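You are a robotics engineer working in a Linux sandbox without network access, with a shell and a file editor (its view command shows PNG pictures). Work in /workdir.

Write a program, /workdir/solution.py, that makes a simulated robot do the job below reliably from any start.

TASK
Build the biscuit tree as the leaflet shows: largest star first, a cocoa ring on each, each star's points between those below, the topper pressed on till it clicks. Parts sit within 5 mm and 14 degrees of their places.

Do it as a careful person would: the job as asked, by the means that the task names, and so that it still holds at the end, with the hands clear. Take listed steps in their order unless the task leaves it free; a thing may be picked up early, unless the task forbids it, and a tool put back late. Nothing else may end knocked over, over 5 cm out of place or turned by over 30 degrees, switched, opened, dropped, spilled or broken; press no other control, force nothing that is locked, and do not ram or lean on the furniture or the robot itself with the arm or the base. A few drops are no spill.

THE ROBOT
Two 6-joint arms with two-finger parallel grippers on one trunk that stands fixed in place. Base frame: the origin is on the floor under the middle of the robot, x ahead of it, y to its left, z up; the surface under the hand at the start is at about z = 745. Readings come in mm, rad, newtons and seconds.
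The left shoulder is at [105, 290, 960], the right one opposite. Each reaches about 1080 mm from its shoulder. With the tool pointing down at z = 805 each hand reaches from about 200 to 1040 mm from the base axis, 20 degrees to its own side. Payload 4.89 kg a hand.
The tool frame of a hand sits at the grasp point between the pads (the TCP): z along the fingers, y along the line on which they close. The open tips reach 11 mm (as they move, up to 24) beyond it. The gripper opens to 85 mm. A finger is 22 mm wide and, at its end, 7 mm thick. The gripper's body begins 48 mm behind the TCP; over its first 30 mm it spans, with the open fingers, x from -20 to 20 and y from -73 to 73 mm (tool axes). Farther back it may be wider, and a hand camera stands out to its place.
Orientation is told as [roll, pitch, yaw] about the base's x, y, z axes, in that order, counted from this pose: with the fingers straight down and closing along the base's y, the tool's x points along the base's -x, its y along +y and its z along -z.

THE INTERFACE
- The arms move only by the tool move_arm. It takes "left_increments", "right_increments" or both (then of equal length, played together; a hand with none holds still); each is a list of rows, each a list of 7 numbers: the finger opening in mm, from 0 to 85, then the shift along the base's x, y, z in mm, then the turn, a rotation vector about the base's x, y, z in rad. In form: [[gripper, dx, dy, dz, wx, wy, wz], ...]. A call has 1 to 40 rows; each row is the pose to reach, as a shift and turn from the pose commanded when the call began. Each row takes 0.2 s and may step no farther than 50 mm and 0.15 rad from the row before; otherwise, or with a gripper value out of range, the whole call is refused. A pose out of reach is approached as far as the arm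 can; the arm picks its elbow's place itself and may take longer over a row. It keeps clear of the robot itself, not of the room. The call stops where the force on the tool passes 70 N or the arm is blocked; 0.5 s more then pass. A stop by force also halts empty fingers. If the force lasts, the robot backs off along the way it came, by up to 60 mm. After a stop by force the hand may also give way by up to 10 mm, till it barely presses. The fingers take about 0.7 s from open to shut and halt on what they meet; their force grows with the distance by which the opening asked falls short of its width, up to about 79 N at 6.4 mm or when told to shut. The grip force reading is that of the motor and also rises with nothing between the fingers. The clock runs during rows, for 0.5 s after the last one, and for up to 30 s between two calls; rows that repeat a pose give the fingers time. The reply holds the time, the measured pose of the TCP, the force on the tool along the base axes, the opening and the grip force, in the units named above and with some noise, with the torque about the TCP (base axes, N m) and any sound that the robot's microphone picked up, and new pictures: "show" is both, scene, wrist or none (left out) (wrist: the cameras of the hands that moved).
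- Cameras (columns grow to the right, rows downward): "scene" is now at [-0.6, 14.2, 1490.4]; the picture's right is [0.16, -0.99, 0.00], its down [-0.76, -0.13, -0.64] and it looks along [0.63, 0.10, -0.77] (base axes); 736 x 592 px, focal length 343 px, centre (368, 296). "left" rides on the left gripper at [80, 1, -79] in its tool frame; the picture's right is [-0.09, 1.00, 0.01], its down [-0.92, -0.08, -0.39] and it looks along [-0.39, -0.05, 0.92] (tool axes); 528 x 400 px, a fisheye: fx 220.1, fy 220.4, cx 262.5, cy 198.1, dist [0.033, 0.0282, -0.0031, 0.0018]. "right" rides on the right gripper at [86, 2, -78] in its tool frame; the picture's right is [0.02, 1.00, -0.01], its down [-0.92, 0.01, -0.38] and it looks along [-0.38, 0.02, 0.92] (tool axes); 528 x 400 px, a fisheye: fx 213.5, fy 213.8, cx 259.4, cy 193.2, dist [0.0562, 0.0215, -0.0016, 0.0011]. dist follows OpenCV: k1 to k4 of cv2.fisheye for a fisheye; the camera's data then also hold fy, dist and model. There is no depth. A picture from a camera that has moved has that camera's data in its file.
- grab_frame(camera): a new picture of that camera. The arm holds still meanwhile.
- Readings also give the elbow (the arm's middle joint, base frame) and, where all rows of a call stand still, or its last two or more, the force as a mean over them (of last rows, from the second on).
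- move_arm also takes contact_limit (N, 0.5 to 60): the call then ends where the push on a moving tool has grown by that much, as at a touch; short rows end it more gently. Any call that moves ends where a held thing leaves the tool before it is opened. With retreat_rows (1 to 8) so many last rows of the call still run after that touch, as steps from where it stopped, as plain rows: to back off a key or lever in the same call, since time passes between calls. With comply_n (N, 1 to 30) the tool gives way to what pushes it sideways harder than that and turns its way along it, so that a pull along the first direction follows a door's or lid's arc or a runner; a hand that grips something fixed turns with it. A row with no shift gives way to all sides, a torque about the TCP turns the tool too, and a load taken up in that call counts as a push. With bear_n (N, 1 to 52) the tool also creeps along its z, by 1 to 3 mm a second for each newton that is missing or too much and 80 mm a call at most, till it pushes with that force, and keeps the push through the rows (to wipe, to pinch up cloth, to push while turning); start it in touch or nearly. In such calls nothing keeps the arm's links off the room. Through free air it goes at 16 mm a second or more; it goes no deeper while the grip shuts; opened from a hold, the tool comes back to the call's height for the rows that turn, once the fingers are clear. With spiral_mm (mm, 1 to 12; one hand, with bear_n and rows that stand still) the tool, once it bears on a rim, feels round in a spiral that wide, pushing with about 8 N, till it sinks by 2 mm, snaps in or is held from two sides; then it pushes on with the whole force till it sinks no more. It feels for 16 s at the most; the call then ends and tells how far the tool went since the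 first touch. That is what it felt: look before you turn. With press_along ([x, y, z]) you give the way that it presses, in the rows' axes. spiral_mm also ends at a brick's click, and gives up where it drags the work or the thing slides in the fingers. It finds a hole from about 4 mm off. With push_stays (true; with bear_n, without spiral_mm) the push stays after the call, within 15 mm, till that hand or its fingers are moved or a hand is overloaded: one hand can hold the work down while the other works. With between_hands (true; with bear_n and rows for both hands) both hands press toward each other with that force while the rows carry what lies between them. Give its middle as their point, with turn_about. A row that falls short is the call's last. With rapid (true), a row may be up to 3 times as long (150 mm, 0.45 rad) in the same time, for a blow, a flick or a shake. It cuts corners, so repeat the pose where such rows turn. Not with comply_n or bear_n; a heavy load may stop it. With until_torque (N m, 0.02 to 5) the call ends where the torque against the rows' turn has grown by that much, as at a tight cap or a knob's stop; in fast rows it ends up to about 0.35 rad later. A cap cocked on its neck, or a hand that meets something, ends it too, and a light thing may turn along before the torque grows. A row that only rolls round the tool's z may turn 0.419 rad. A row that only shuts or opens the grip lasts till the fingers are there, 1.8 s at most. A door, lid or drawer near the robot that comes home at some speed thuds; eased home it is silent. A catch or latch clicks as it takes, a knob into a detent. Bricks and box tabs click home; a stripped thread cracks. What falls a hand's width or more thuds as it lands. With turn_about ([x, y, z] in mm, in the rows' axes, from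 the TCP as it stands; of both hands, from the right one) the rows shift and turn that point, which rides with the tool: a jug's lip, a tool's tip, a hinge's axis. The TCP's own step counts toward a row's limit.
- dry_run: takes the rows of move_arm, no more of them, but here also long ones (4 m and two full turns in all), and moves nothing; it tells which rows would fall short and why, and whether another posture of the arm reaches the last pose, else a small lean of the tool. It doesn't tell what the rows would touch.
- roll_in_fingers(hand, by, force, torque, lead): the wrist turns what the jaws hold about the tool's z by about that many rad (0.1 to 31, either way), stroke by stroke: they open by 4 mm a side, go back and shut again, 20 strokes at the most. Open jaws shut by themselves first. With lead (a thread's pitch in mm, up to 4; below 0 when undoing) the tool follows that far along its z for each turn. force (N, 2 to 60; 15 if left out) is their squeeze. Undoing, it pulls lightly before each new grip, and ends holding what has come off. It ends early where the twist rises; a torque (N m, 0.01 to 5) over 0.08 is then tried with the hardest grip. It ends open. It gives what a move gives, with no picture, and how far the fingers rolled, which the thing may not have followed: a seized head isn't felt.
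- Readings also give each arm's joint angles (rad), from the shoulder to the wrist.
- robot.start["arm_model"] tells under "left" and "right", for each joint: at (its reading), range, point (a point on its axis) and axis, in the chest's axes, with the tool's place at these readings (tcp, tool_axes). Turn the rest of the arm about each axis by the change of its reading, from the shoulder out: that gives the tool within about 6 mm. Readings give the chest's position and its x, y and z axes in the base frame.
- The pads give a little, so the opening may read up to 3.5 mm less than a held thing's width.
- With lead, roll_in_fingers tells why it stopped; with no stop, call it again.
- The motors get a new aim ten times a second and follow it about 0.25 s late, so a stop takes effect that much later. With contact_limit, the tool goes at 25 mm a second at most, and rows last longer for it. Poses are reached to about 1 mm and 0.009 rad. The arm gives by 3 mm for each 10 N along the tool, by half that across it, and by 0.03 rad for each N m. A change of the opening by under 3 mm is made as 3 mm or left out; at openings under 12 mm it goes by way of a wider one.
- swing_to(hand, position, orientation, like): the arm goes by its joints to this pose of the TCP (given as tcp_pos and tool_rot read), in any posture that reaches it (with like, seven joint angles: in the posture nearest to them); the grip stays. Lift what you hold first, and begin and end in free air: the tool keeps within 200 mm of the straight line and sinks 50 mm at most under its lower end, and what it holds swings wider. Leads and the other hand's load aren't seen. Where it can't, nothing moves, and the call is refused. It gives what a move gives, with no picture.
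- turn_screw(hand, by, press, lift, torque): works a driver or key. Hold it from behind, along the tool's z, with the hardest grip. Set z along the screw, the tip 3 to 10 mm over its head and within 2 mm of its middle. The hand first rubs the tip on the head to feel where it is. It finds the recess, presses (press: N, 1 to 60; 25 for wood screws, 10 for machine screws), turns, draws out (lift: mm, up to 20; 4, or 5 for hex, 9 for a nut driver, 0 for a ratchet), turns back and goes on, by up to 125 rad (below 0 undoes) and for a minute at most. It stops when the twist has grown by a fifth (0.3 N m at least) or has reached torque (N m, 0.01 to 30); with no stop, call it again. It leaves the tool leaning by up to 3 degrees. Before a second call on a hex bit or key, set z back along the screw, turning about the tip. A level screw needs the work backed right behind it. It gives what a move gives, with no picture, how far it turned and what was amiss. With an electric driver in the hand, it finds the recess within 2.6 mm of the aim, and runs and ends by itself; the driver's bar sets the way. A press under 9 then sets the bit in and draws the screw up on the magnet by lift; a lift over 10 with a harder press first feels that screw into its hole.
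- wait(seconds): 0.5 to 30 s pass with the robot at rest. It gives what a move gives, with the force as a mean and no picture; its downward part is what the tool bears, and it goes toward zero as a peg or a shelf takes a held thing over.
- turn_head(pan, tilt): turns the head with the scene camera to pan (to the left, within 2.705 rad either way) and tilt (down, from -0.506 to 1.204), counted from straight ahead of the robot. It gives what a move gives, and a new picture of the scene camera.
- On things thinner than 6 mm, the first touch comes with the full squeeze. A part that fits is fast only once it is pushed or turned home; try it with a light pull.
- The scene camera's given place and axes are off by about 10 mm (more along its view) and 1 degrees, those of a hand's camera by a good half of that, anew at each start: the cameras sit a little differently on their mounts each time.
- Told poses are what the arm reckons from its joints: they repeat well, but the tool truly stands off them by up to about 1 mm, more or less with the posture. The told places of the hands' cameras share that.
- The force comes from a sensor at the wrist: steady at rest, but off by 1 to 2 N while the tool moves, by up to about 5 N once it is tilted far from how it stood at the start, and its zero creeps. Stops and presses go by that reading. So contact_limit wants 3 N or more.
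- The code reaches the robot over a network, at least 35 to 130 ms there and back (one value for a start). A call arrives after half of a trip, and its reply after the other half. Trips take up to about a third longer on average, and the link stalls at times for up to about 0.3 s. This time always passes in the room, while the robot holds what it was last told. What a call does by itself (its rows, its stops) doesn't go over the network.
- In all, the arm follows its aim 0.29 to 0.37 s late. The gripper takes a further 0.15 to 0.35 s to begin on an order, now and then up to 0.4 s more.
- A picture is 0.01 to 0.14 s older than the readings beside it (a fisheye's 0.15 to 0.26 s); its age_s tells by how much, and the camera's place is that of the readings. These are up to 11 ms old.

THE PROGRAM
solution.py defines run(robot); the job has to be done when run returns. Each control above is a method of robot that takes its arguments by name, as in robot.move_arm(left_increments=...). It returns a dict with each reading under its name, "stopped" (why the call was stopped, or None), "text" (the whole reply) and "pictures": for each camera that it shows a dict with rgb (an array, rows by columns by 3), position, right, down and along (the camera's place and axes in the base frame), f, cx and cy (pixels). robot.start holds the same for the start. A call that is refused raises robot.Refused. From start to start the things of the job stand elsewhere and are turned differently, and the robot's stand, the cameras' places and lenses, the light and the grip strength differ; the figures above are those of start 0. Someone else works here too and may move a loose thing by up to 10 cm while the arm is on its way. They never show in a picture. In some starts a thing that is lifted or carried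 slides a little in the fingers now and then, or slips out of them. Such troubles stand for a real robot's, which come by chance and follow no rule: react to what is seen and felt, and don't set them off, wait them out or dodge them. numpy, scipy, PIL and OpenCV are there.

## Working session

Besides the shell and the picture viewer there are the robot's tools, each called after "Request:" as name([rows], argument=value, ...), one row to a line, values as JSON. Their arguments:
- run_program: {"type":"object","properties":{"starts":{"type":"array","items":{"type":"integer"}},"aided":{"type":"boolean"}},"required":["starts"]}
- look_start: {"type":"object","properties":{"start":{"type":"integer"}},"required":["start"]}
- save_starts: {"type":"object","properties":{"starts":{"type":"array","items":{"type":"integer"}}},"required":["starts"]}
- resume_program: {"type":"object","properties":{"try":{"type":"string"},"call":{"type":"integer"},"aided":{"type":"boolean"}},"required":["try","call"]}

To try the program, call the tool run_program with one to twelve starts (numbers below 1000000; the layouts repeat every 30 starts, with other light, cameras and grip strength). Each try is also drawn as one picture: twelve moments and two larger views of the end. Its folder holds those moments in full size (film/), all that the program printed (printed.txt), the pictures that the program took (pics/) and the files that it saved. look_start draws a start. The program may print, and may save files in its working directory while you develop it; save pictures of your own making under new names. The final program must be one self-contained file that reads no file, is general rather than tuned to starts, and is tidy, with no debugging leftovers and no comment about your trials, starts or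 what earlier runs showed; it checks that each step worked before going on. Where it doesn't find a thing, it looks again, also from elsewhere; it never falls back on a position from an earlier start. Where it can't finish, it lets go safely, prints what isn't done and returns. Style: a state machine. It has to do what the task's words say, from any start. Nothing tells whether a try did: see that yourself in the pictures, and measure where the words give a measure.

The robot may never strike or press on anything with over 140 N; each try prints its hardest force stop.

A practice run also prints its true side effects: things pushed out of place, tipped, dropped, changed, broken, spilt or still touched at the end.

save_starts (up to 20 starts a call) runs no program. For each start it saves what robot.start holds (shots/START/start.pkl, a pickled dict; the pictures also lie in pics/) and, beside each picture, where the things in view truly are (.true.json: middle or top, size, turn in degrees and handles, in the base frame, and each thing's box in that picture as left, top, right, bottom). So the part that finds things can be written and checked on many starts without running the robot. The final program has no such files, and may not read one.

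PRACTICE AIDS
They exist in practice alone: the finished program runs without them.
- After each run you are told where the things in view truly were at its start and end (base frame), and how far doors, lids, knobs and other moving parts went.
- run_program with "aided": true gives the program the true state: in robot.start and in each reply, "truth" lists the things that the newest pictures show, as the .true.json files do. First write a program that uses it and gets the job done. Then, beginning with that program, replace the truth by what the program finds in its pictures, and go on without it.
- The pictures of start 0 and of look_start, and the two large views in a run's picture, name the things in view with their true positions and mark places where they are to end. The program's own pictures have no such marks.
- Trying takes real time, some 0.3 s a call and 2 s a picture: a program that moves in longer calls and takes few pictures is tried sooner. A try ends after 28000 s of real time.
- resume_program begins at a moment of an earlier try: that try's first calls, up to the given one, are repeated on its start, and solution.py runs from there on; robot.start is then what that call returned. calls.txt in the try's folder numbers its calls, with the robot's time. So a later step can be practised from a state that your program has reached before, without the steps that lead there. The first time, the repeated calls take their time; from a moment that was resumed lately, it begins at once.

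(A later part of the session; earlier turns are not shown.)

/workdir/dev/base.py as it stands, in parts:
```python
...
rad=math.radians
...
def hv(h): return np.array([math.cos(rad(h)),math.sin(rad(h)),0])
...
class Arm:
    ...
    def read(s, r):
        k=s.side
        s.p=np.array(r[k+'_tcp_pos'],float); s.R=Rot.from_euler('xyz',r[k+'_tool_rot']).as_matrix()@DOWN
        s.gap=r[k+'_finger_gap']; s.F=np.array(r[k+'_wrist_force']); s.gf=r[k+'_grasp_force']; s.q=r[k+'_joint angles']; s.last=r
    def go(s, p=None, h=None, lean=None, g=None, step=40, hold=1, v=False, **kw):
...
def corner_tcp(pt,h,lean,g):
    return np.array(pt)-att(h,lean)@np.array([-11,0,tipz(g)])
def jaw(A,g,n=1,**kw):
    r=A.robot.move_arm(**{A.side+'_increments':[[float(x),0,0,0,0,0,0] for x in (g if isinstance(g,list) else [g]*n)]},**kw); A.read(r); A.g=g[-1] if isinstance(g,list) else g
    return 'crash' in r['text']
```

Request:
run_program(starts=[0,2,3,4], aided=true)

```text
start 0: the program ran to its end; ended at 178 s after 83 calls; force stops 0; side effects: none; picture: runs/009_start0/film.png
truly, at the start (base frame, mm): iced star biscuit middle [623.0, 549.0, 787.0], turned -12.0 degrees; cocoa ring biscuit middle [398.0, 566.0, 787.0], turned -83.0 degrees; iced star biscuit middle [513.0, 402.0, 787.0], turned 41.0 degrees; cocoa ring biscuit middle [405.0, 505.0, 787.0], turned -83.0 degrees; iced star biscuit middle [673.0, -102.0, 787.0], turned 55.0 degrees; cocoa ring biscuit middle [412.0, 443.0, 787.0], turned -83.0 degrees; iced star biscuit middle [644.0, 408.0, 787.0], turned -22.0 degrees; cocoa ring biscuit middle [424.0, 339.0, 787.0], turned -83.0 degrees; iced star biscuit middle [494.0, 548.0, 787.0], turned -111.0 degrees; cocoa ring biscuit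 middle [456.0, -111.0, 787.0], turned -78.0 degrees; iced star biscuit middle [576.0, -209.0, 787.0], turned -179.0 degrees; cocoa ring biscuit middle [468.0, -168.0, 787.0], turned -78.0 degrees; iced star biscuit middle [552.0, -108.0, 787.0], turned -165.0 degrees; cocoa ring biscuit middle [479.0, -224.0, 787.0], turned -78.0 degrees; iced star biscuit middle [699.0, -209.0, 787.0], turned 83.0 degrees; cocoa ring biscuit middle [491.0, -281.0, 787.0], turned -78.0 degrees
truly, at the end (base frame, mm): iced star biscuit middle [623.0, 548.0, 787.0], turned -12.0 degrees; cocoa ring biscuit middle [398.0, 566.0, 787.0], turned -83.0 degrees; iced star biscuit middle [513.0, 402.0, 787.0], turned 40.0 degrees; cocoa ring biscuit middle [405.0, 505.0, 787.0], turned -83.0 degrees; iced star biscuit middle [673.0, -102.0, 787.0], turned 55.0 degrees; cocoa ring biscuit middle [412.0, 443.0, 787.0], turned -83.0 degrees; iced star biscuit middle [644.0, 408.0, 787.0], turned -22.0 degrees; cocoa ring biscuit middle [424.0, 340.0, 787.0], turned -83.0 degrees; iced star biscuit middle [494.0, 548.0, 787.0], turned -111.0 degrees; cocoa ring biscuit middle [456.0, -111.0, 787.0], turned -78.0 degrees; iced star biscuit middle [576.0, -209.0, 787.0], turned -179.0 degrees; cocoa ring biscuit middle [468.0, -168.0, 787.0], turned -81.0 degrees; iced star biscuit middle [552.0, -107.0, 787.0], turned -165.0 degrees; cocoa ring biscuit middle [479.0, -224.0, 787.0], turned -78.0 degrees; iced star biscuit middle [699.0, -209.0, 787.0], turned 83.0 degrees; cocoa ring biscuit middle [491.0, -281.0, 787.0], turned -78.0 degrees
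shut 63.5
shut 59.2
size [91.0, 105.0, 9.0]
--- 0 tips 0 56.0:55.5/0.1 55.6:55.9/0.1 55.2:55.1/0.4 54.8:55.1/2.5 54.4:55.1/3.1  ([15.0, -47.0, -14.0], 0.0, 0)
  lift 55.1 3.3 ([15.0, -47.0, -20.0], 0.0, 8)  out 55.1 3.4 ([15.0, -47.0, -26.0], 1.0, 16)  wait 55.1 3.0 ([15.0, -46.0, -30.0], 1.0, 21)  back 55.1 3.0 ([15.0, -46.0, -26.0], 1.0, 16)
--- 7 ring 22.5 25.1:24.7/0.0 24.7:25.1/0.0 24.3:24.7/4.0  ([4.0, -7.0, -21.0], 0.0, 0)
  lift 24.7 4.4 ([4.0, -7.0, -22.0], 0.0, 0)  out 24.7 3.6 ([4.0, -6.0, -21.0], 0.0, 0)  wait 24.7 4.3 ([4.0, -6.0, -21.0], 0.0, 0)  back 24.7 4.2 ([4.0, -7.0, -21.0], 0.0, 0)
--- 9 ring 22.5 25.1:24.7/0.2 24.7:24.7/0.0 24.3:24.7/0.7 23.9:24.7/5.5  ([2.0, 8.0, -21.0], 0.0, 0)
  lift 24.7 5.7 ([2.0, 8.0, -22.0], 0.0, 0)  out 24.7 5.3 ([1.0, 8.0, -22.0], 0.0, 0)  wait 24.7 5.4 ([1.0, 8.0, -22.0], 0.0, 0)  back 24.7 5.7 ([2.0, 8.0, -22.0], 0.0, 0)
--- 11 ring 12 26.5:27.0/0.1 26.1:26.2/1.7 25.7:26.2/0.1 25.3:26.2/6.2  ([3.0, 7.0, -21.0], -1.0, 0)
  lift 26.2 6.0 ([3.0, 7.0, -21.0], -1.0, 0)  out 26.2 5.8 ([2.0, 8.0, -21.0], -1.0, 0)  wait 26.2 5.5 ([3.0, 7.0, -21.0], -1.0, 0)  back 26.2 5.6 ([3.0, 8.0, -21.0], -1.0, 0)
--- 12 tips 0 32.9:32.7/0.0 32.5:32.7/0.3 32.1:32.7/1.4 31.7:32.7/4.5  ([8.0, 32.0, -17.0], 0.0, 0)
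  lift 32.7 4.9 ([8.0, 32.0, -17.0], 0.0, 0)  out 32.7 4.8 ([9.0, 31.0, -17.0], 0.0, 0)  wait 32.7 4.3 ([9.0, 31.0, -17.0], 0.0, 0)  back 32.7 4.3 ([9.0, 32.0, -17.0], 0.0, 0)
--- 2 tips 0 52.0:51.7/0.0 51.6:51.7/0.0 51.2:51.7/0.0 50.8:51.3/0.4 50.4:51.3/4.1  ([9.0, -46.0, -14.0], -1.0, 0)
  lift 51.3 3.3 ([9.0, -46.0, -15.0], -1.0, 0)  out 51.3 3.9 ([9.0, -46.0, -15.0], -1.0, 0)  wait 51.3 3.9 ([9.0, -46.0, -15.0], -1.0, 0)  back 51.3 3.7 ([9.0, -46.0, -15.0], -1.0, 0)
203.58726620674133

start 2: the program ran to its end; ended at 168 s after 80 calls; force stops 0; side effects: none; picture: runs/009_start2/film.png
truly, at the start (base frame, mm): iced star biscuit middle [538.0, 336.0, 798.0], turned -29.0 degrees; cocoa ring biscuit middle [413.0, 503.0, 798.0], turned 155.0 degrees; iced star biscuit middle [745.0, -144.0, 798.0], turned 154.0 degrees; cocoa ring biscuit middle [423.0, 439.0, 798.0], turned -82.0 degrees; iced star biscuit middle [648.0, 493.0, 798.0], turned -35.0 degrees; cocoa ring biscuit middle [432.0, 376.0, 798.0], turned -82.0 degrees; iced star biscuit middle [674.0, 347.0, 798.0], turned -49.0 degrees; cocoa ring biscuit middle [448.0, 268.0, 798.0], turned -82.0 degrees; iced star biscuit middle [655.0, -264.0, 798.0], turned 5.0 degrees; cocoa ring biscuit middle [522.0, -173.0, 798.0], turned -73.0 degrees; iced star biscuit middle [513.0, 488.0, 798.0], turned -11.0 degrees; cocoa ring biscuit middle [539.0, -231.0, 798.0], turned -73.0 degrees; iced star biscuit middle [621.0, -161.0, 798.0], turned -7.0 degrees; cocoa ring biscuit middle [556.0, -289.0, 798.0], turned -4.0 degrees; iced star biscuit middle [783.0, -252.0, 798.0], turned -21.0 degrees; cocoa ring biscuit middle [574.0, -346.0, 798.0], turned -73.0 degrees
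truly, at the end (base frame, mm): iced star biscuit middle [538.0, 337.0, 798.0], turned -30.0 degrees; cocoa ring biscuit middle [413.0, 503.0, 798.0], turned 155.0 degrees; iced star biscuit middle [745.0, -144.0, 798.0], turned 153.0 degrees; cocoa ring biscuit middle [423.0, 440.0, 798.0], turned -82.0 degrees; iced star biscuit middle [648.0, 493.0, 798.0], turned -35.0 degrees; cocoa ring biscuit middle [432.0, 376.0, 798.0], turned -82.0 degrees; iced star biscuit middle [674.0, 347.0, 798.0], turned -49.0 degrees; cocoa ring biscuit middle [448.0, 268.0, 798.0], turned -82.0 degrees; iced star biscuit middle [655.0, -264.0, 798.0], turned 5.0 degrees; cocoa ring biscuit middle [521.0, -173.0, 798.0], turned -73.0 degrees; iced star biscuit middle [514.0, 488.0, 798.0], turned -11.0 degrees; cocoa ring biscuit middle [539.0, -230.0, 798.0], turned -74.0 degrees; iced star biscuit middle [621.0, -160.0, 798.0], turned -8.0 degrees; cocoa ring biscuit middle [556.0, -289.0, 798.0], turned -4.0 degrees; iced star biscuit middle [783.0, -252.0, 798.0], turned -21.0 degrees; cocoa ring biscuit middle [574.0, -346.0, 798.0], turned -73.0 degrees
shut 27.3
shut 27.0
size [95.0, 109.0, 9.0]
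--- 0 tips 0 58.3:58.8/0.0 57.9:58.0/0.0 57.5:58.0/0.0 57.1:57.7/0.5 56.7:57.7/0.3 56.3:57.7/2.4  ([1.0, -51.0, -14.0], -1.0, 0)
  lift 57.7 2.1 ([0.0, -50.0, -26.0], 0.0, 16)  out 57.7 2.4 ([1.0, -37.0, -48.0], 8.0, 49)  wait 57.7 2.2 ([1.0, -36.0, -48.0], 8.0, 49)  back 57.7 2.1 ([1.0, -49.0, -26.0], 0.0, 16)
--- 7 ring 22.5 26.0:26.5/0.1 25.6:26.0/0.1 25.2:26.0/3.1  ([4.0, -6.0, -21.0], 0.0, 0)
  lift 26.0 2.6 ([4.0, -6.0, -21.0], 0.0, 0)  out 26.0 2.5 ([5.0, -6.0, -21.0], 0.0, 0)  wait 26.0 2.9 ([5.0, -6.0, -20.0], 0.0, 0)  back 26.0 3.1 ([4.0, -7.0, -21.0], 0.0, 0)
--- 9 ring 22.5 26.0:26.0/0.0 25.6:26.0/0.1 25.2:26.0/1.9  ([0.0, 8.0, -21.0], 0.0, 0)
  lift 26.0 2.0 ([0.0, 8.0, -22.0], 0.0, 0)  out 26.0 2.5 ([1.0, 7.0, -21.0], 0.0, 0)  wait 26.0 2.5 ([1.0, 8.0, -21.0], 0.0, 0)  back 26.0 2.8 ([0.0, 7.0, -22.0], 0.0, 0)
--- 11 ring 12 27.5:27.6/0.2 27.1:27.3/1.5  ([2.0, 8.0, -21.0], 0.0, 0)
  lift 27.3 1.3 ([2.0, 8.0, -21.0], 0.0, 0)  out 27.3 1.8 ([2.0, 8.0, -21.0], 0.0, 0)  wait 27.3 2.0 ([2.0, 8.0, -21.0], 0.0, 0)  back 27.3 1.7 ([3.0, 9.0, -21.0], 0.0, 0)
--- 12 tips 0 34.1:34.1/0.0 33.7:34.1/1.3  ([20.0, 26.0, -17.0], -1.0, 0)
  lift 34.1 1.5 ([20.0, 26.0, -16.0], -1.0, 0)  out 34.1 1.4 ([21.0, 27.0, -18.0], -1.0, 1)  wait 34.1 0.9 ([20.0, 26.0, -17.0], -1.0, 1)  back 34.1 1.4 ([20.0, 27.0, -18.0], -1.0, 3)
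--- 2 tips 0 54.3:54.9/0.0 53.9:53.6/0.2 53.5:54.1/0.0 53.1:53.6/0.8 52.7:53.6/0.0 52.3:53.6/3.1  ([-3.0, 49.0, -14.0], -1.0, 0)
  lift 53.6 3.1 ([-3.0, 49.0, -14.0], -1.0, 0)  out 53.6 3.1 ([-3.0, 49.0, -15.0], -1.0, 0)  wait 53.6 3.5 ([-4.0, 49.0, -15.0], -1.0, 0)  back 53.6 3.5 ([-3.0, 49.0, -15.0], -1.0, 1)
186.03421139717102

start 3: the program ran to its end; ended at 189 s after 84 calls; force stops 0; side effects: none; picture: runs/009_start3/film.png
truly, at the start (base frame, mm): iced star biscuit middle [499.0, 419.0, 781.0], turned -43.0 degrees; cocoa ring biscuit middle [414.0, 594.0, 781.0], turned -93.0 degrees; iced star biscuit middle [628.0, 543.0, 781.0], turned 142.0 degrees; cocoa ring biscuit middle [411.0, 534.0, 781.0], turned -93.0 degrees; iced star biscuit middle [626.0, 404.0, 781.0], turned -73.0 degrees; cocoa ring biscuit middle [409.0, 474.0, 781.0], turned -93.0 degrees; iced star biscuit middle [704.0, -56.0, 781.0], turned 22.0 degrees; cocoa ring biscuit middle [404.0, 372.0, 781.0], turned -93.0 degrees; iced star biscuit middle [583.0, -126.0, 781.0], turned -40.0 degrees; cocoa ring biscuit middle [501.0, 1.0, 781.0], turned -96.0 degrees; iced star biscuit middle [503.0, 562.0, 781.0], turned -110.0 degrees; cocoa ring biscuit middle [495.0, -55.0, 781.0], turned -96.0 degrees; iced star biscuit middle [591.0, -24.0, 781.0], turned 175.0 degrees; cocoa ring biscuit middle [488.0, -111.0, 781.0], turned -96.0 degrees; iced star biscuit middle [697.0, -162.0, 781.0], turned -19.0 degrees; cocoa ring biscuit middle [482.0, -167.0, 781.0], turned -96.0 degrees
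truly, at the end (base frame, mm): iced star biscuit middle [499.0, 419.0, 781.0], turned -43.0 degrees; cocoa ring biscuit middle [414.0, 594.0, 781.0], turned -93.0 degrees; iced star biscuit middle [628.0, 543.0, 781.0], turned 141.0 degrees; cocoa ring biscuit middle [411.0, 534.0, 781.0], turned -93.0 degrees; iced star biscuit middle [626.0, 404.0, 781.0], turned -73.0 degrees; cocoa ring biscuit middle [409.0, 474.0, 781.0], turned -93.0 degrees; iced star biscuit middle [704.0, -56.0, 781.0], turned 22.0 degrees; cocoa ring biscuit middle [404.0, 372.0, 781.0], turned -93.0 degrees; iced star biscuit middle [583.0, -126.0, 781.0], turned -40.0 degrees; cocoa ring biscuit middle [501.0, 2.0, 781.0], turned -96.0 degrees; iced star biscuit middle [503.0, 562.0, 781.0], turned -110.0 degrees; cocoa ring biscuit middle [494.0, -55.0, 781.0], turned -98.0 degrees; iced star biscuit middle [590.0, -24.0, 781.0], turned 174.0 degrees; cocoa ring biscuit middle [488.0, -111.0, 781.0], turned -96.0 degrees; iced star biscuit middle [697.0, -162.0, 781.0], turned -19.0 degrees; cocoa ring biscuit middle [482.0, -167.0, 781.0], turned -96.0 degrees
shut 44.4
shut 40.6
size [89.0, 102.0, 8.0]
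--- 0 tips 0 54.9:54.8/0.1 54.5:54.5/0.1 54.1:54.5/0.1 53.7:54.5/0.1 53.3:54.0/1.7 52.9:54.0/0.9 52.5:54.0/4.5  ([-11.0, -48.0, -14.0], 0.0, 0)
  lift 54.0 4.2 ([-11.0, -48.0, -14.0], 0.0, 0)  out 54.0 4.6 ([-12.0, -49.0, -14.0], 0.0, 0)  wait 54.0 4.4 ([-11.0, -49.0, -14.0], 0.0, 0)  back 54.0 4.2 ([-11.0, -47.0, -14.0], 0.0, 0)
--- 7 ring 22.5 24.4:24.4/0.0 24.0:24.4/0.1 23.6:24.4/2.1 23.2:24.4/4.3  ([4.0, -7.0, -21.0], 0.0, 0)
  lift 24.4 4.3 ([4.0, -7.0, -21.0], 0.0, 0)  out 24.4 3.9 ([3.0, -7.0, -21.0], 0.0, 0)  wait 24.4 4.3 ([3.0, -7.0, -21.0], 0.0, 0)  back 24.4 3.9 ([3.0, -7.0, -21.0], 0.0, 0)
--- 9 ring 22.5 24.4:24.4/1.5 24.0:24.4/0.2 23.6:24.4/4.9  ([4.0, 7.0, -21.0], 0.0, 0)
  lift 24.4 4.9 ([4.0, 7.0, -21.0], 0.0, 0)  out 24.4 4.9 ([3.0, 8.0, -21.0], 0.0, 0)  wait 24.4 4.5 ([3.0, 8.0, -21.0], 0.0, 0)  back 24.4 4.6 ([4.0, 8.0, -21.0], 0.0, 0)
--- 11 ring 12 25.8:26.0/0.1 25.4:25.6/1.6 25.0:25.6/3.1  ([-1.0, 7.0, -21.0], -1.0, 0)
  lift 25.6 3.3 ([-1.0, 8.0, -21.0], -1.0, 0)  out 25.6 3.7 ([-1.0, 8.0, -21.0], -1.0, 0)  wait 25.6 3.3 ([-1.0, 8.0, -21.0], -1.0, 0)  back 25.6 3.5 ([-2.0, 8.0, -21.0], -1.0, 0)
--- 12 tips 0 32.4:32.5/0.0 32.0:32.5/0.0 31.6:31.6/1.4 31.2:31.6/3.4  ([18.0, 26.0, -17.0], -1.0, 0)
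  lift 31.6 3.2 ([18.0, 26.0, -16.0], -1.0, 0)  out 31.6 2.7 ([18.0, 26.0, -16.0], -1.0, 0)  wait 31.6 2.5 ([18.0, 25.0, -16.0], -1.0, 0)  back 31.6 2.8 ([17.0, 26.0, -16.0], -1.0, 0)
--- 2 tips 0 50.8:51.1/0.0 50.4:50.8/0.2 50.0:50.4/0.1 49.6:50.4/0.0 49.2:50.0/3.2  ([-6.0, -45.0, -15.0], -1.0, 0)
  lift 50.0 3.3 ([-7.0, -45.0, -14.0], -1.0, 0)  out 50.0 2.5 ([-7.0, -46.0, -14.0], -1.0, 0)  wait 50.0 2.5 ([-7.0, -45.0, -14.0], -1.0, 0)  back 50.0 3.1 ([-6.0, -45.0, -14.0], -1.0, 0)
200.748295545578

start 4: the program ran to its end; ended at 187 s after 87 calls; force stops 0; side effects: tree ring broken; picture: runs/009_start4/film.png
truly, at the start (base frame, mm): iced star biscuit middle [516.0, 198.0, 797.0], turned 31.0 degrees; cocoa ring biscuit middle [408.0, 371.0, 797.0], turned -87.0 degrees; iced star biscuit middle [636.0, 341.0, 797.0], turned -114.0 degrees; cocoa ring biscuit middle [412.0, 308.0, 797.0], turned -87.0 degrees; iced star biscuit middle [681.0, -171.0, 797.0], turned -64.0 degrees; cocoa ring biscuit middle [416.0, 245.0, 797.0], turned -87.0 degrees; iced star biscuit middle [569.0, -267.0, 797.0], turned 2.0 degrees; cocoa ring biscuit middle [422.0, 138.0, 797.0], turned -87.0 degrees; iced star biscuit middle [650.0, 196.0, 797.0], turned -49.0 degrees; cocoa ring biscuit middle [460.0, -151.0, 797.0], turned 115.0 degrees; iced star biscuit middle [505.0, 348.0, 797.0], turned 95.0 degrees; cocoa ring biscuit middle [465.0, -210.0, 797.0], turned -86.0 degrees; iced star biscuit middle [558.0, -161.0, 797.0], turned 140.0 degrees; cocoa ring biscuit middle [469.0, -269.0, 797.0], turned -86.0 degrees; iced star biscuit middle [694.0, -282.0, 797.0], turned 129.0 degrees; cocoa ring biscuit middle [473.0, -328.0, 797.0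], turned -86.0 degrees
truly, at the end (base frame, mm): iced star biscuit middle [516.0, 198.0, 797.0], turned 31.0 degrees; cocoa ring biscuit middle [408.0, 371.0, 797.0], turned -87.0 degrees; iced star biscuit middle [636.0, 341.0, 797.0], turned -114.0 degrees; cocoa ring biscuit middle [412.0, 308.0, 797.0], turned -87.0 degrees; iced star biscuit middle [681.0, -171.0, 797.0], turned -64.0 degrees; cocoa ring biscuit middle [415.0, 245.0, 797.0], turned -87.0 degrees; iced star biscuit middle [569.0, -267.0, 797.0], turned 2.0 degrees; cocoa ring biscuit middle [-9275.0, 30943.0, -59987.0], turned -87.0 degrees; iced star biscuit middle [650.0, 196.0, 797.0], turned -49.0 degrees; cocoa ring biscuit middle [459.0, -152.0, 797.0], turned 115.0 degrees; iced star biscuit middle [505.0, 348.0, 797.0], turned 95.0 degrees; cocoa ring biscuit middle [464.0, -210.0, 797.0], turned -87.0 degrees; iced star biscuit middle [558.0, -160.0, 797.0], turned 138.0 degrees; cocoa ring biscuit middle [469.0, -269.0, 797.0], turned -86.0 degrees; iced star biscuit middle [694.0, -282.0, 797.0], turned 129.0 degrees; cocoa ring biscuit middle [473.0, -328.0, 797.0], turned -86.0 degrees
shut 73.4
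shut 73.2
size [93.0, 107.0, 9.0]
--- 0 tips 0 57.2:57.1/0.1 56.8:57.1/0.1 56.4:56.7/0.0 56.0:56.5/3.2 55.6:56.5/2.3 55.2:56.5/5.7  ([1.0, -51.0, -14.0], 0.0, 0)
  lift 56.5 5.3 ([1.0, -51.0, -14.0], 0.0, 0)  out 56.5 5.4 ([1.0, -51.0, -14.0], 0.0, 0)  wait 56.5 4.8 ([1.0, -51.0, -14.0], 0.0, 0)  back 56.5 5.7 ([1.0, -51.0, -14.0], 0.0, 0)
--- 7 ring 22.5 25.5:25.6/0.1 25.1:25.6/2.9 24.7:25.6/0.8 24.3:23.9/0.2 CRASH ([-9693.0, 30798.0, -60805.0], 0.0, 0)
  lift 23.9 0.0 ([-9693.0, 30798.0, -60820.0], 0.0, 0)  out 23.9 0.3 ([-9779.0, 30979.0, -61005.0], 0.0, 0)  wait 23.9 0.2 ([-9779.0, 30978.0, -61005.0], 0.0, 0)  back 23.9 0.0 ([-9693.0, 30798.0, -60820.0], 0.0, 0)
--- 9 ring 22.5 25.5:26.0/0.6 25.1:25.6/0.5 24.7:25.6/4.1  ([-0.0, 7.0, -21.0], 0.0, 0)
  lift 25.6 4.3 ([-1.0, 8.0, -21.0], 0.0, 0)  out 25.6 4.4 ([-1.0, 8.0, -21.0], 0.0, 0)  wait 25.6 4.2 ([-1.0, 7.0, -21.0], 0.0, 0)  back 25.6 4.2 ([-1.0, 8.0, -21.0], 0.0, 0)
--- 11 ring 12 27.0:27.3/0.1 26.6:26.9/0.4 26.2:26.9/1.5 25.8:26.9/5.1  ([4.0, 8.0, -21.0], 0.0, 0)
  lift 26.9 5.7 ([3.0, 8.0, -21.0], 0.0, 0)  out 26.9 5.1 ([3.0, 7.0, -21.0], 0.0, 0)  wait 26.9 5.6 ([3.0, 7.0, -21.0], 0.0, 0)  back 26.9 5.3 ([4.0, 7.0, -21.0], 0.0, 0)
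--- 12 tips 0 33.5:33.6/0.5 33.1:33.2/0.5 32.7:33.2/3.1 32.3:33.2/3.0 31.9:33.2/3.8  ([6.0, 33.0, -16.0], -2.0, 0)
  lift 33.2 4.6 ([6.0, 33.0, -17.0], -2.0, 0)  out 33.2 4.3 ([5.0, 32.0, -17.0], -2.0, 0)  wait 33.2 4.5 ([5.0, 32.0, -16.0], -2.0, 0)  back 33.2 4.1 ([6.0, 33.0, -16.0], -2.0, 0)
--- 2 tips 0 53.2:53.5/0.1 52.8:52.7/0.2 52.4:52.7/0.1 52.0:52.5/0.8 51.6:52.5/2.6 51.2:52.5/3.0 50.8:52.5/9.0  ([-20.0, -44.0, -14.0], 0.0, 0)
  lift 52.5 9.1 ([-19.0, -44.0, -14.0], 0.0, 0)  out 52.5 9.3 ([-19.0, -44.0, -15.0], 0.0, 0)  wait 52.5 8.8 ([-19.0, -44.0, -15.0], 0.0, 0)  back 52.5 8.9 ([-19.0, -44.0, -15.0], 0.0, 0)
207.02089023590088
```

```bash
cd /workdir; cat > dev/e8.py <<'E'
def run(robot):
    L,R=Arm(robot,'left'),Arm(robot,'right')
    T=robot.start['truth']; t0=time.time(); f=open('out.txt','w')
    for A in (L,R):
        jaw(A,0); A.read(robot.wait(seconds=0.5)); print('shut',A.gf,file=f)
    for i,A,h0,mode,up in [(0,L,270,'tips',3.3),(7,L,290,'ring',3.3),(5,L,290,'ring',10),(3,L,290,'ring',5),(9,R,80,'ring',3.3),(11,R,80,'ring',10),(13,R,80,'ring',20),(12,R,80,'tips',10),(14,R,80,'tips',3.3)]:
        t=T[i]; c=np.array(t['centre']); Rr=t['size'][0]/0.866/2; dl=22.5
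        lean=42
        if mode=='tips': h=h0+(t['yaw']-h0+30)%60-30
        else: h=h0+(t['yaw']+dl-h0+22.5)%45-22.5
        back,w,deep={'tips':(0.866*Rr-1,Rr+4,4),'ring':(0,T[0]['size'][1]/105*26.7*math.cos(rad(dl))+1,0)}[mode]
        pt=c-hv(h)*back; pt[2]=c[2]-4.3-deep
        p=corner_tcp(pt,h,lean,w)
        A.go(p+[0,0,50],h,lean,g=min(85,w+12))
        A.go(p,step=15)
        g=w; out=[]; touched=False
        while g>w-6:
            jaw(A,g+up); o=A.gap
            cr=jaw(A,[g,g,g]); out.append(f'{g:.2f}:({o-g-up:+.1f}){A.gap}/{A.gf}')
            if cr: break
            touched|=A.gf>0.3
            g-=0.15 if touched else 0.5
        print('---',i,mode,up,' '.join(out),'CRASH' if cr else '',file=f,flush=True)
        jaw(A,min(85,w+12))
        A.go(p+[0,0,50])
    print(time.time()-t0)
E
cat dev/base.py dev/e8.py > solution.py
```

```text
(no output)
```

Request:
run_program(starts=[4,3], aided=true)

```text
start 4: the program ran to its end; ended at 484 s after 314 calls; force stops 0; side effects: tree star broken; tree ring broken; tree ring broken; tree ring broken; tree ring broken; tree ring broken; picture: runs/010_start4/film.png
truly, at the start (base frame, mm): iced star biscuit middle [516.0, 198.0, 797.0], turned 31.0 degrees; cocoa ring biscuit middle [408.0, 371.0, 797.0], turned -87.0 degrees; iced star biscuit middle [636.0, 341.0, 797.0], turned -114.0 degrees; cocoa ring biscuit middle [412.0, 308.0, 797.0], turned -87.0 degrees; iced star biscuit middle [681.0, -171.0, 797.0], turned -64.0 degrees; cocoa ring biscuit middle [416.0, 245.0, 797.0], turned -87.0 degrees; iced star biscuit middle [569.0, -267.0, 797.0], turned 2.0 degrees; cocoa ring biscuit middle [422.0, 138.0, 797.0], turned -87.0 degrees; iced star biscuit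 middle [650.0, 196.0, 797.0], turned -49.0 degrees; cocoa ring biscuit middle [460.0, -151.0, 797.0], turned 115.0 degrees; iced star biscuit middle [505.0, 348.0, 797.0], turned 95.0 degrees; cocoa ring biscuit middle [465.0, -210.0, 797.0], turned -86.0 degrees; iced star biscuit middle [558.0, -161.0, 797.0], turned 140.0 degrees; cocoa ring biscuit middle [469.0, -269.0, 797.0], turned -86.0 degrees; iced star biscuit middle [694.0, -282.0, 797.0], turned 129.0 degrees; cocoa ring biscuit middle [473.0, -328.0, 797.0], turned -86.0 degrees
truly, at the end (base frame, mm): iced star biscuit middle [-9093.0, 23945.0, -59987.0], turned 31.0 degrees; cocoa ring biscuit middle [409.0, 373.0, 797.0], turned -87.0 degrees; iced star biscuit middle [637.0, 341.0, 797.0], turned -114.0 degrees; cocoa ring biscuit middle [412.0, 309.0, 797.0], turned -87.0 degrees; iced star biscuit middle [681.0, -171.0, 797.0], turned -64.0 degrees; cocoa ring biscuit middle [-9223.0, 28943.0, -59987.0], turned -87.0 degrees; iced star biscuit middle [569.0, -267.0, 797.0], turned 2.0 degrees; cocoa ring biscuit middle [-9275.0, 30943.0, -59987.0], turned -87.0 degrees; iced star biscuit middle [650.0, 196.0, 797.0], turned -49.0 degrees; cocoa ring biscuit middle [459.0, -151.0, 797.0], turned 115.0 degrees; iced star biscuit middle [505.0, 348.0, 797.0], turned 95.0 degrees; cocoa ring biscuit middle [464.0, -210.0, 797.0], turned -86.0 degrees; iced star biscuit middle [558.0, -160.0, 797.0], turned 139.0 degrees; cocoa ring biscuit middle [468.0, -269.0, 797.0], turned -86.0 degrees; iced star biscuit middle [694.0, -282.0, 797.0], turned 128.0 degrees; cocoa ring biscuit middle [473.0, -328.0, 797.0], turned -86.0 degrees
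634.8757724761963

start 3: the program ran to its end; ended at 643 s after 394 calls; force stops 0; side effects: tree star broken; tree ring broken; tree ring broken; tree ring broken; tree ring broken; tree ring broken; picture: runs/010_start3/film.png
truly, at the start (base frame, mm): iced star biscuit middle [499.0, 419.0, 781.0], turned -43.0 degrees; cocoa ring biscuit middle [414.0, 594.0, 781.0], turned -93.0 degrees; iced star biscuit middle [628.0, 543.0, 781.0], turned 142.0 degrees; cocoa ring biscuit middle [411.0, 534.0, 781.0], turned -93.0 degrees; iced star biscuit middle [626.0, 404.0, 781.0], turned -73.0 degrees; cocoa ring biscuit middle [409.0, 474.0, 781.0], turned -93.0 degrees; iced star biscuit middle [704.0, -56.0, 781.0], turned 22.0 degrees; cocoa ring biscuit middle [404.0, 372.0, 781.0], turned -93.0 degrees; iced star biscuit middle [583.0, -126.0, 781.0], turned -40.0 degrees; cocoa ring biscuit middle [501.0, 1.0, 781.0], turned -96.0 degrees; iced star biscuit middle [503.0, 562.0, 781.0], turned -110.0 degrees; cocoa ring biscuit middle [495.0, -55.0, 781.0], turned -96.0 degrees; iced star biscuit middle [591.0, -24.0, 781.0], turned 175.0 degrees; cocoa ring biscuit middle [488.0, -111.0, 781.0], turned -96.0 degrees; iced star biscuit middle [697.0, -162.0, 781.0], turned -19.0 degrees; cocoa ring biscuit middle [482.0, -167.0, 781.0], turned -96.0 degrees
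truly, at the end (base frame, mm): iced star biscuit middle [-10811.0, 23373.0, -60001.0], turned -43.0 degrees; cocoa ring biscuit middle [414.0, 594.0, 781.0], turned -92.0 degrees; iced star biscuit middle [628.0, 544.0, 781.0], turned 142.0 degrees; cocoa ring biscuit middle [411.0, 534.0, 781.0], turned -93.0 degrees; iced star biscuit middle [628.0, 405.0, 781.0], turned -73.0 degrees; cocoa ring biscuit middle [-11302.0, 28349.0, -60001.0], turned -93.0 degrees; iced star biscuit middle [704.0, -56.0, 781.0], turned 22.0 degrees; cocoa ring biscuit middle [-11499.0, 30339.0, -60001.0], turned -93.0 degrees; iced star biscuit middle [583.0, -126.0, 781.0], turned -40.0 degrees; cocoa ring biscuit middle [500.0, 2.0, 781.0], turned -96.0 degrees; iced star biscuit middle [504.0, 563.0, 781.0], turned -110.0 degrees; cocoa ring biscuit middle [494.0, -55.0, 781.0], turned -96.0 degrees; iced star biscuit middle [591.0, -23.0, 781.0], turned 175.0 degrees; cocoa ring biscuit middle [487.0, -110.0, 781.0], turned -96.0 degrees; iced star biscuit middle [697.0, -162.0, 781.0], turned -20.0 degrees; cocoa ring biscuit middle [482.0, -167.0, 781.0], turned -96.0 degrees
959.447448015213
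```

```bash
cd /workdir; cat runs/010*/out.txt
```

```text
shut 44.4
shut 40.6
--- 0 tips 3.3 55.39:(+0.2)56.0/0.0 54.89:(+0.7)54.8/0.0 54.39:(+0.3)54.8/0.1 53.89:(+0.8)54.0/0.1 53.39:(+0.1)54.0/0.1 52.89:(+0.6)54.0/3.4 52.74:(+0.4)54.0/4.9 52.59:(+0.5)54.0/4.9 52.44:(+0.7)54.0/5.4 52.29:(+0.8)54.0/5.5 52.14:(+1.0)54.0/5.6 51.99:(+1.1)54.0/5.2 51.84:(+1.3)54.0/6.9 51.69:(+0.5)54.0/8.6 51.54:(+1.2)54.0/13.1 51.39:(+0.8)54.0/11.5 51.24:(+0.3)54.0/12.9 51.09:(-0.4)54.0/12.7 50.94:(-0.2)54.0/13.3 50.79:(-0.1)54.0/13.0 50.64:(+0.1)54.0/12.9 50.49:(+0.2)54.0/15.8 50.34:(+0.4)54.0/16.0 50.19:(+0.5)54.0/15.9 50.04:(+0.7)54.0/16.4 49.89:(+0.8)54.0/21.5 49.74:(+1.0)54.0/21.3 49.59:(+1.1)54.0/23.0 49.44:(+1.3)47.6/0.0 CRASH
--- 7 ring 3.3 24.96:(+0.1)24.4/0.0 24.46:(-0.2)24.4/0.1 23.96:(+0.3)24.4/2.4 23.81:(+0.1)24.4/0.7 23.66:(+0.2)24.4/4.8 23.51:(+0.4)24.4/0.7 23.36:(+0.5)24.4/4.4 23.21:(+0.7)24.4/6.1 23.06:(+0.4)24.4/5.1 22.91:(+0.6)24.4/5.8 22.76:(+0.7)22.8/0.1 CRASH
--- 5 ring 10 24.96:(+1.9)24.8/0.1 24.46:(+0.3)24.8/0.1 23.96:(-0.5)24.4/2.0 23.81:(+0.2)24.4/0.5 23.66:(+0.3)24.4/4.0 23.51:(+0.5)24.4/1.0 23.36:(-0.2)24.4/4.4 23.21:(-0.4)24.4/5.5 23.06:(-0.3)24.4/5.3 22.91:(-0.1)24.4/5.9 22.76:(+0.0)21.6/0.1 CRASH
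--- 3 ring 5 24.96:(+0.0)24.8/0.1 24.46:(+0.5)24.8/0.1 23.96:(-0.2)24.4/1.4 23.81:(+0.3)24.4/0.6 23.66:(-0.3)24.4/4.4 23.51:(+0.3)24.4/1.0 23.36:(-0.3)24.4/4.5 23.21:(-0.1)24.4/5.3 23.06:(+0.0)24.4/5.6 22.91:(+0.2)24.4/5.2 22.76:(+0.3)24.4/7.3 22.61:(+0.5)24.4/7.0 22.46:(+0.6)24.4/10.9 22.31:(+0.3)24.4/10.7 22.16:(+0.4)24.4/11.7 22.01:(-0.2)24.4/10.9 21.86:(-0.1)24.4/11.0 21.71:(+0.1)24.4/15.3 21.56:(+0.2)24.4/15.9 21.41:(+0.4)24.4/16.4 21.26:(+0.5)24.4/20.0 21.11:(+0.3)24.4/20.0 20.96:(-0.4)24.4/21.4 20.81:(+0.6)24.4/21.3 20.66:(-0.1)24.4/21.2 20.51:(+0.1)24.4/21.5 20.36:(+0.2)24.4/21.2 20.21:(-0.0)24.4/26.1 CRASH
--- 9 ring 3.3 24.96:(-0.2)24.8/0.1 24.46:(+0.3)24.8/0.0 23.96:(+0.8)24.4/1.3 23.81:(+0.1)24.4/0.4 23.66:(+0.2)24.4/3.8 23.51:(+0.4)24.4/0.2 23.36:(+0.5)24.4/4.5 23.21:(+0.3)24.4/5.2 23.06:(+0.4)24.4/5.5 22.91:(+0.6)24.4/4.8 22.76:(+0.7)24.4/6.7 22.61:(+0.1)24.4/9.3 22.46:(+1.0)24.4/11.5 22.31:(-0.0)24.4/11.4 22.16:(+0.1)24.4/11.5 22.01:(-0.9)24.4/11.2 21.86:(-0.8)24.4/11.0 21.71:(-0.6)24.4/15.8 21.56:(-0.5)24.4/16.1 21.41:(-0.3)24.4/16.3 21.26:(-0.2)24.4/15.7 21.11:(-0.0)24.4/16.5 20.96:(+0.1)24.4/21.5 20.81:(+0.3)24.4/23.6 CRASH
--- 11 ring 10 24.96:(-0.6)25.6/0.1 24.46:(-0.1)24.4/0.1 23.96:(+0.4)24.4/0.1 23.46:(+0.0)24.4/4.1 23.31:(-0.1)24.4/5.0 23.16:(+0.0)24.4/5.5 23.01:(+0.2)24.4/6.1 22.86:(+0.3)24.4/5.7 22.71:(+0.1)24.4/6.6 CRASH
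--- 13 ring 20 24.96:(-0.2)24.8/0.1 24.46:(+0.3)24.8/0.0 23.96:(+0.0)24.4/1.5 23.81:(+0.2)24.4/0.5 23.66:(+0.7)24.4/4.3 23.51:(+0.5)24.4/0.7 23.36:(-0.2)24.4/4.5 23.21:(-0.0)24.4/5.1 23.06:(-0.3)24.4/5.3 22.91:(-0.1)24.4/5.4 22.76:(+0.0)24.4/6.5 22.61:(+0.2)24.4/11.8 22.46:(+0.3)24.4/12.1 22.31:(+0.5)24.4/11.3 22.16:(-0.6)24.4/10.6 22.01:(-0.0)24.4/10.9 21.86:(+0.1)24.4/10.8 21.71:(+0.3)24.4/15.3 21.56:(+0.0)24.4/15.9 21.41:(+0.2)24.4/16.0 21.26:(+0.3)24.4/16.5 21.11:(+0.5)24.4/21.5 20.96:(+0.6)24.4/21.0 20.81:(-0.4)24.4/21.8 20.66:(-0.3)24.4/22.5 20.51:(-0.1)24.4/21.5 20.36:(+0.0)24.4/27.2 CRASH
--- 12 tips 10 32.87:(-0.5)33.5/0.0 32.37:(+0.0)32.5/0.1 31.87:(+0.5)32.5/0.0 31.37:(+0.2)31.6/1.1 31.22:(+0.4)31.6/0.2 31.07:(-0.3)31.6/0.4 30.92:(-0.1)31.6/4.1 30.77:(+0.4)31.6/4.9 30.62:(-0.2)31.6/5.0 30.47:(-0.1)31.6/5.3 30.32:(+0.1)31.6/5.0 30.17:(+0.2)31.6/5.0 30.02:(+0.4)31.6/7.2 29.87:(+0.1)31.6/7.4 29.72:(+0.3)31.6/11.4 29.57:(+0.4)31.6/11.2 29.42:(+0.6)31.6/14.2 29.27:(+0.7)31.6/10.9 29.12:(-0.3)31.6/11.3 28.97:(-0.2)31.6/10.9 28.82:(-0.0)31.6/15.5 28.67:(+0.1)31.6/16.0 28.52:(+0.3)31.6/16.2 28.37:(+0.4)31.6/19.7 28.22:(+0.6)31.6/19.3 28.07:(-0.5)31.6/21.5 CRASH
--- 14 tips 3.3 29.40:(+0.1)29.6/0.1 28.90:(+0.6)28.8/0.1 28.40:(-0.1)28.8/0.1 27.90:(+0.4)28.4/1.7 27.75:(+0.1)28.4/0.4 27.60:(+0.3)28.4/4.2 27.45:(+0.0)28.4/1.6 27.30:(+0.6)28.4/4.2 27.15:(+0.3)28.4/5.2 27.00:(+0.5)28.4/5.7 26.85:(+0.6)28.4/5.6 26.70:(+0.8)28.4/7.2 CRASH
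shut 73.4
shut 73.2
--- 0 tips 3.3 57.70:(+0.5)58.4/0.1 57.20:(+1.0)57.1/0.0 56.70:(+0.5)56.5/0.4 56.55:(+0.7)56.5/0.1 56.40:(-0.1)56.5/0.5 56.25:(+0.1)56.5/0.1 56.10:(+0.2)56.5/0.3 55.95:(+0.4)56.5/0.1 55.80:(+0.5)56.5/4.6 55.65:(-0.1)56.5/2.4 55.50:(+0.4)56.5/6.2 55.35:(+0.2)56.5/2.5 55.20:(+0.7)56.5/7.1 55.05:(+0.5)56.5/7.7 54.90:(+0.6)56.5/8.1 54.75:(+0.8)56.5/8.8 54.60:(+0.9)56.5/9.0 54.45:(+1.1)56.5/9.1 54.30:(+1.2)56.5/9.3 54.15:(+1.4)52.7/0.0 CRASH
--- 7 ring 3.3 26.14:(+0.6)26.0/0.5 25.99:(+0.7)26.0/0.0 25.84:(+0.1)26.0/0.1 25.69:(-0.2)26.0/0.0 25.54:(-0.0)26.0/0.0 25.39:(+0.1)26.0/0.4 25.24:(+0.3)25.6/3.6 25.09:(-0.1)25.6/1.0 24.94:(+0.1)25.6/0.3 24.79:(+0.2)25.6/6.7 24.64:(-0.0)25.6/1.4 24.49:(+0.5)25.6/7.1 24.34:(+0.3)25.6/9.0 24.19:(+0.4)25.6/9.6 24.04:(+0.6)25.6/9.2 23.89:(+0.7)25.6/9.2 23.74:(+0.9)25.6/9.3 23.59:(+1.0)22.1/0.2 CRASH
--- 5 ring 10 26.14:(-0.8)26.0/0.1 25.64:(+0.3)26.0/0.0 25.14:(+0.2)25.6/1.1 24.99:(+0.3)25.6/1.3 24.84:(+0.5)25.6/0.3 24.69:(-0.3)25.6/7.4 24.54:(-0.5)25.6/8.7 24.39:(-0.4)25.6/8.4 24.24:(-0.2)25.6/9.0 24.09:(-0.1)25.6/9.0 23.94:(+0.1)25.6/8.7 23.79:(+0.2)25.6/8.6 23.64:(+0.4)22.1/0.3 CRASH
--- 3 ring 5 26.14:(+0.2)26.0/0.1 25.64:(+0.7)26.0/0.1 25.14:(-0.1)25.6/2.0 24.99:(+0.4)25.6/0.2 24.84:(-0.2)25.6/6.9 24.69:(+0.3)25.6/7.9 24.54:(-0.3)25.6/2.6 24.39:(-0.2)25.6/7.2 24.24:(-0.0)25.6/8.7 24.09:(+0.1)25.6/9.3 23.94:(+0.3)25.6/9.5 23.79:(+0.4)25.6/9.8 23.64:(+0.6)25.6/11.6 CRASH
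--- 9 ring 3.3 26.14:(+0.6)26.0/0.1 25.64:(+0.3)26.0/0.0 25.14:(+0.4)25.6/3.9 24.99:(+0.0)25.6/0.3 24.84:(+0.2)25.6/6.4 24.69:(-0.1)25.6/2.2 24.54:(+0.5)25.6/6.6 24.39:(+0.2)25.6/9.1 24.24:(+0.4)25.6/9.3 24.09:(+0.5)25.6/8.4 23.94:(+0.7)25.6/9.0 23.79:(+0.8)25.6/9.0 23.64:(+1.0)25.6/11.7 CRASH
--- 11 ring 10 26.14:(-0.8)26.0/0.1 25.64:(+0.3)26.0/0.0 25.14:(-0.2)25.6/2.6 24.99:(+0.3)25.6/1.0 24.84:(+0.5)25.6/6.7 24.69:(+0.6)25.6/1.5 24.54:(-0.1)25.6/6.9 24.39:(-0.4)25.6/8.8 24.24:(-0.2)25.6/9.3 24.09:(-0.1)25.6/8.9 23.94:(+0.1)25.6/8.9 23.79:(+0.2)25.6/8.8 23.64:(+0.4)25.6/11.5 CRASH
--- 13 ring 20 26.14:(-0.1)26.0/0.1 25.64:(+0.4)26.0/0.0 25.14:(-0.4)25.6/3.3 24.99:(+0.1)25.6/0.8 24.84:(+0.3)25.6/7.1 24.69:(+0.4)25.6/1.9 24.54:(-0.2)25.6/6.6 24.39:(-0.3)25.6/7.9 24.24:(-0.1)25.6/9.1 24.09:(+0.0)25.6/9.0 23.94:(+0.2)25.6/9.6 23.79:(+0.3)25.6/9.7 23.64:(+0.5)25.6/11.1 CRASH
--- 12 tips 10 34.02:(-0.7)34.0/0.1 33.52:(+0.6)33.2/0.7 33.37:(-0.1)33.2/0.1 33.22:(+0.1)33.2/0.2 33.07:(+0.2)33.2/0.7 32.92:(+0.4)33.2/0.0 32.77:(+0.5)33.2/0.1 32.62:(-0.2)33.2/5.3 32.47:(+0.3)33.2/2.5 32.32:(-0.3)33.2/5.9 32.17:(-0.2)33.2/7.7 32.02:(-0.4)33.2/9.2 31.87:(-0.3)33.2/9.3 31.72:(-0.1)33.2/9.1 31.57:(+0.0)33.2/8.8 31.42:(+0.2)33.2/8.9 31.27:(+0.3)33.2/9.3 31.12:(+0.5)33.2/11.8 CRASH
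--- 14 tips 3.3 30.56:(-0.3)30.4/0.0 30.06:(-0.2)30.4/0.1 29.56:(+0.7)29.6/0.5 29.41:(-0.4)29.6/0.0 29.26:(+0.2)29.6/0.0 29.11:(+0.4)29.6/0.4 28.96:(+0.5)29.6/5.5 28.81:(-0.2)29.6/1.0 28.66:(+0.3)29.6/6.9 28.51:(+0.1)29.6/9.4 28.36:(+0.2)29.6/8.1 28.21:(+0.4)29.6/8.8 28.06:(+0.5)29.6/9.2 27.91:(+0.7)29.6/8.7 27.76:(+0.8)29.6/9.4 27.61:(+1.0)29.6/11.9 CRASH
```

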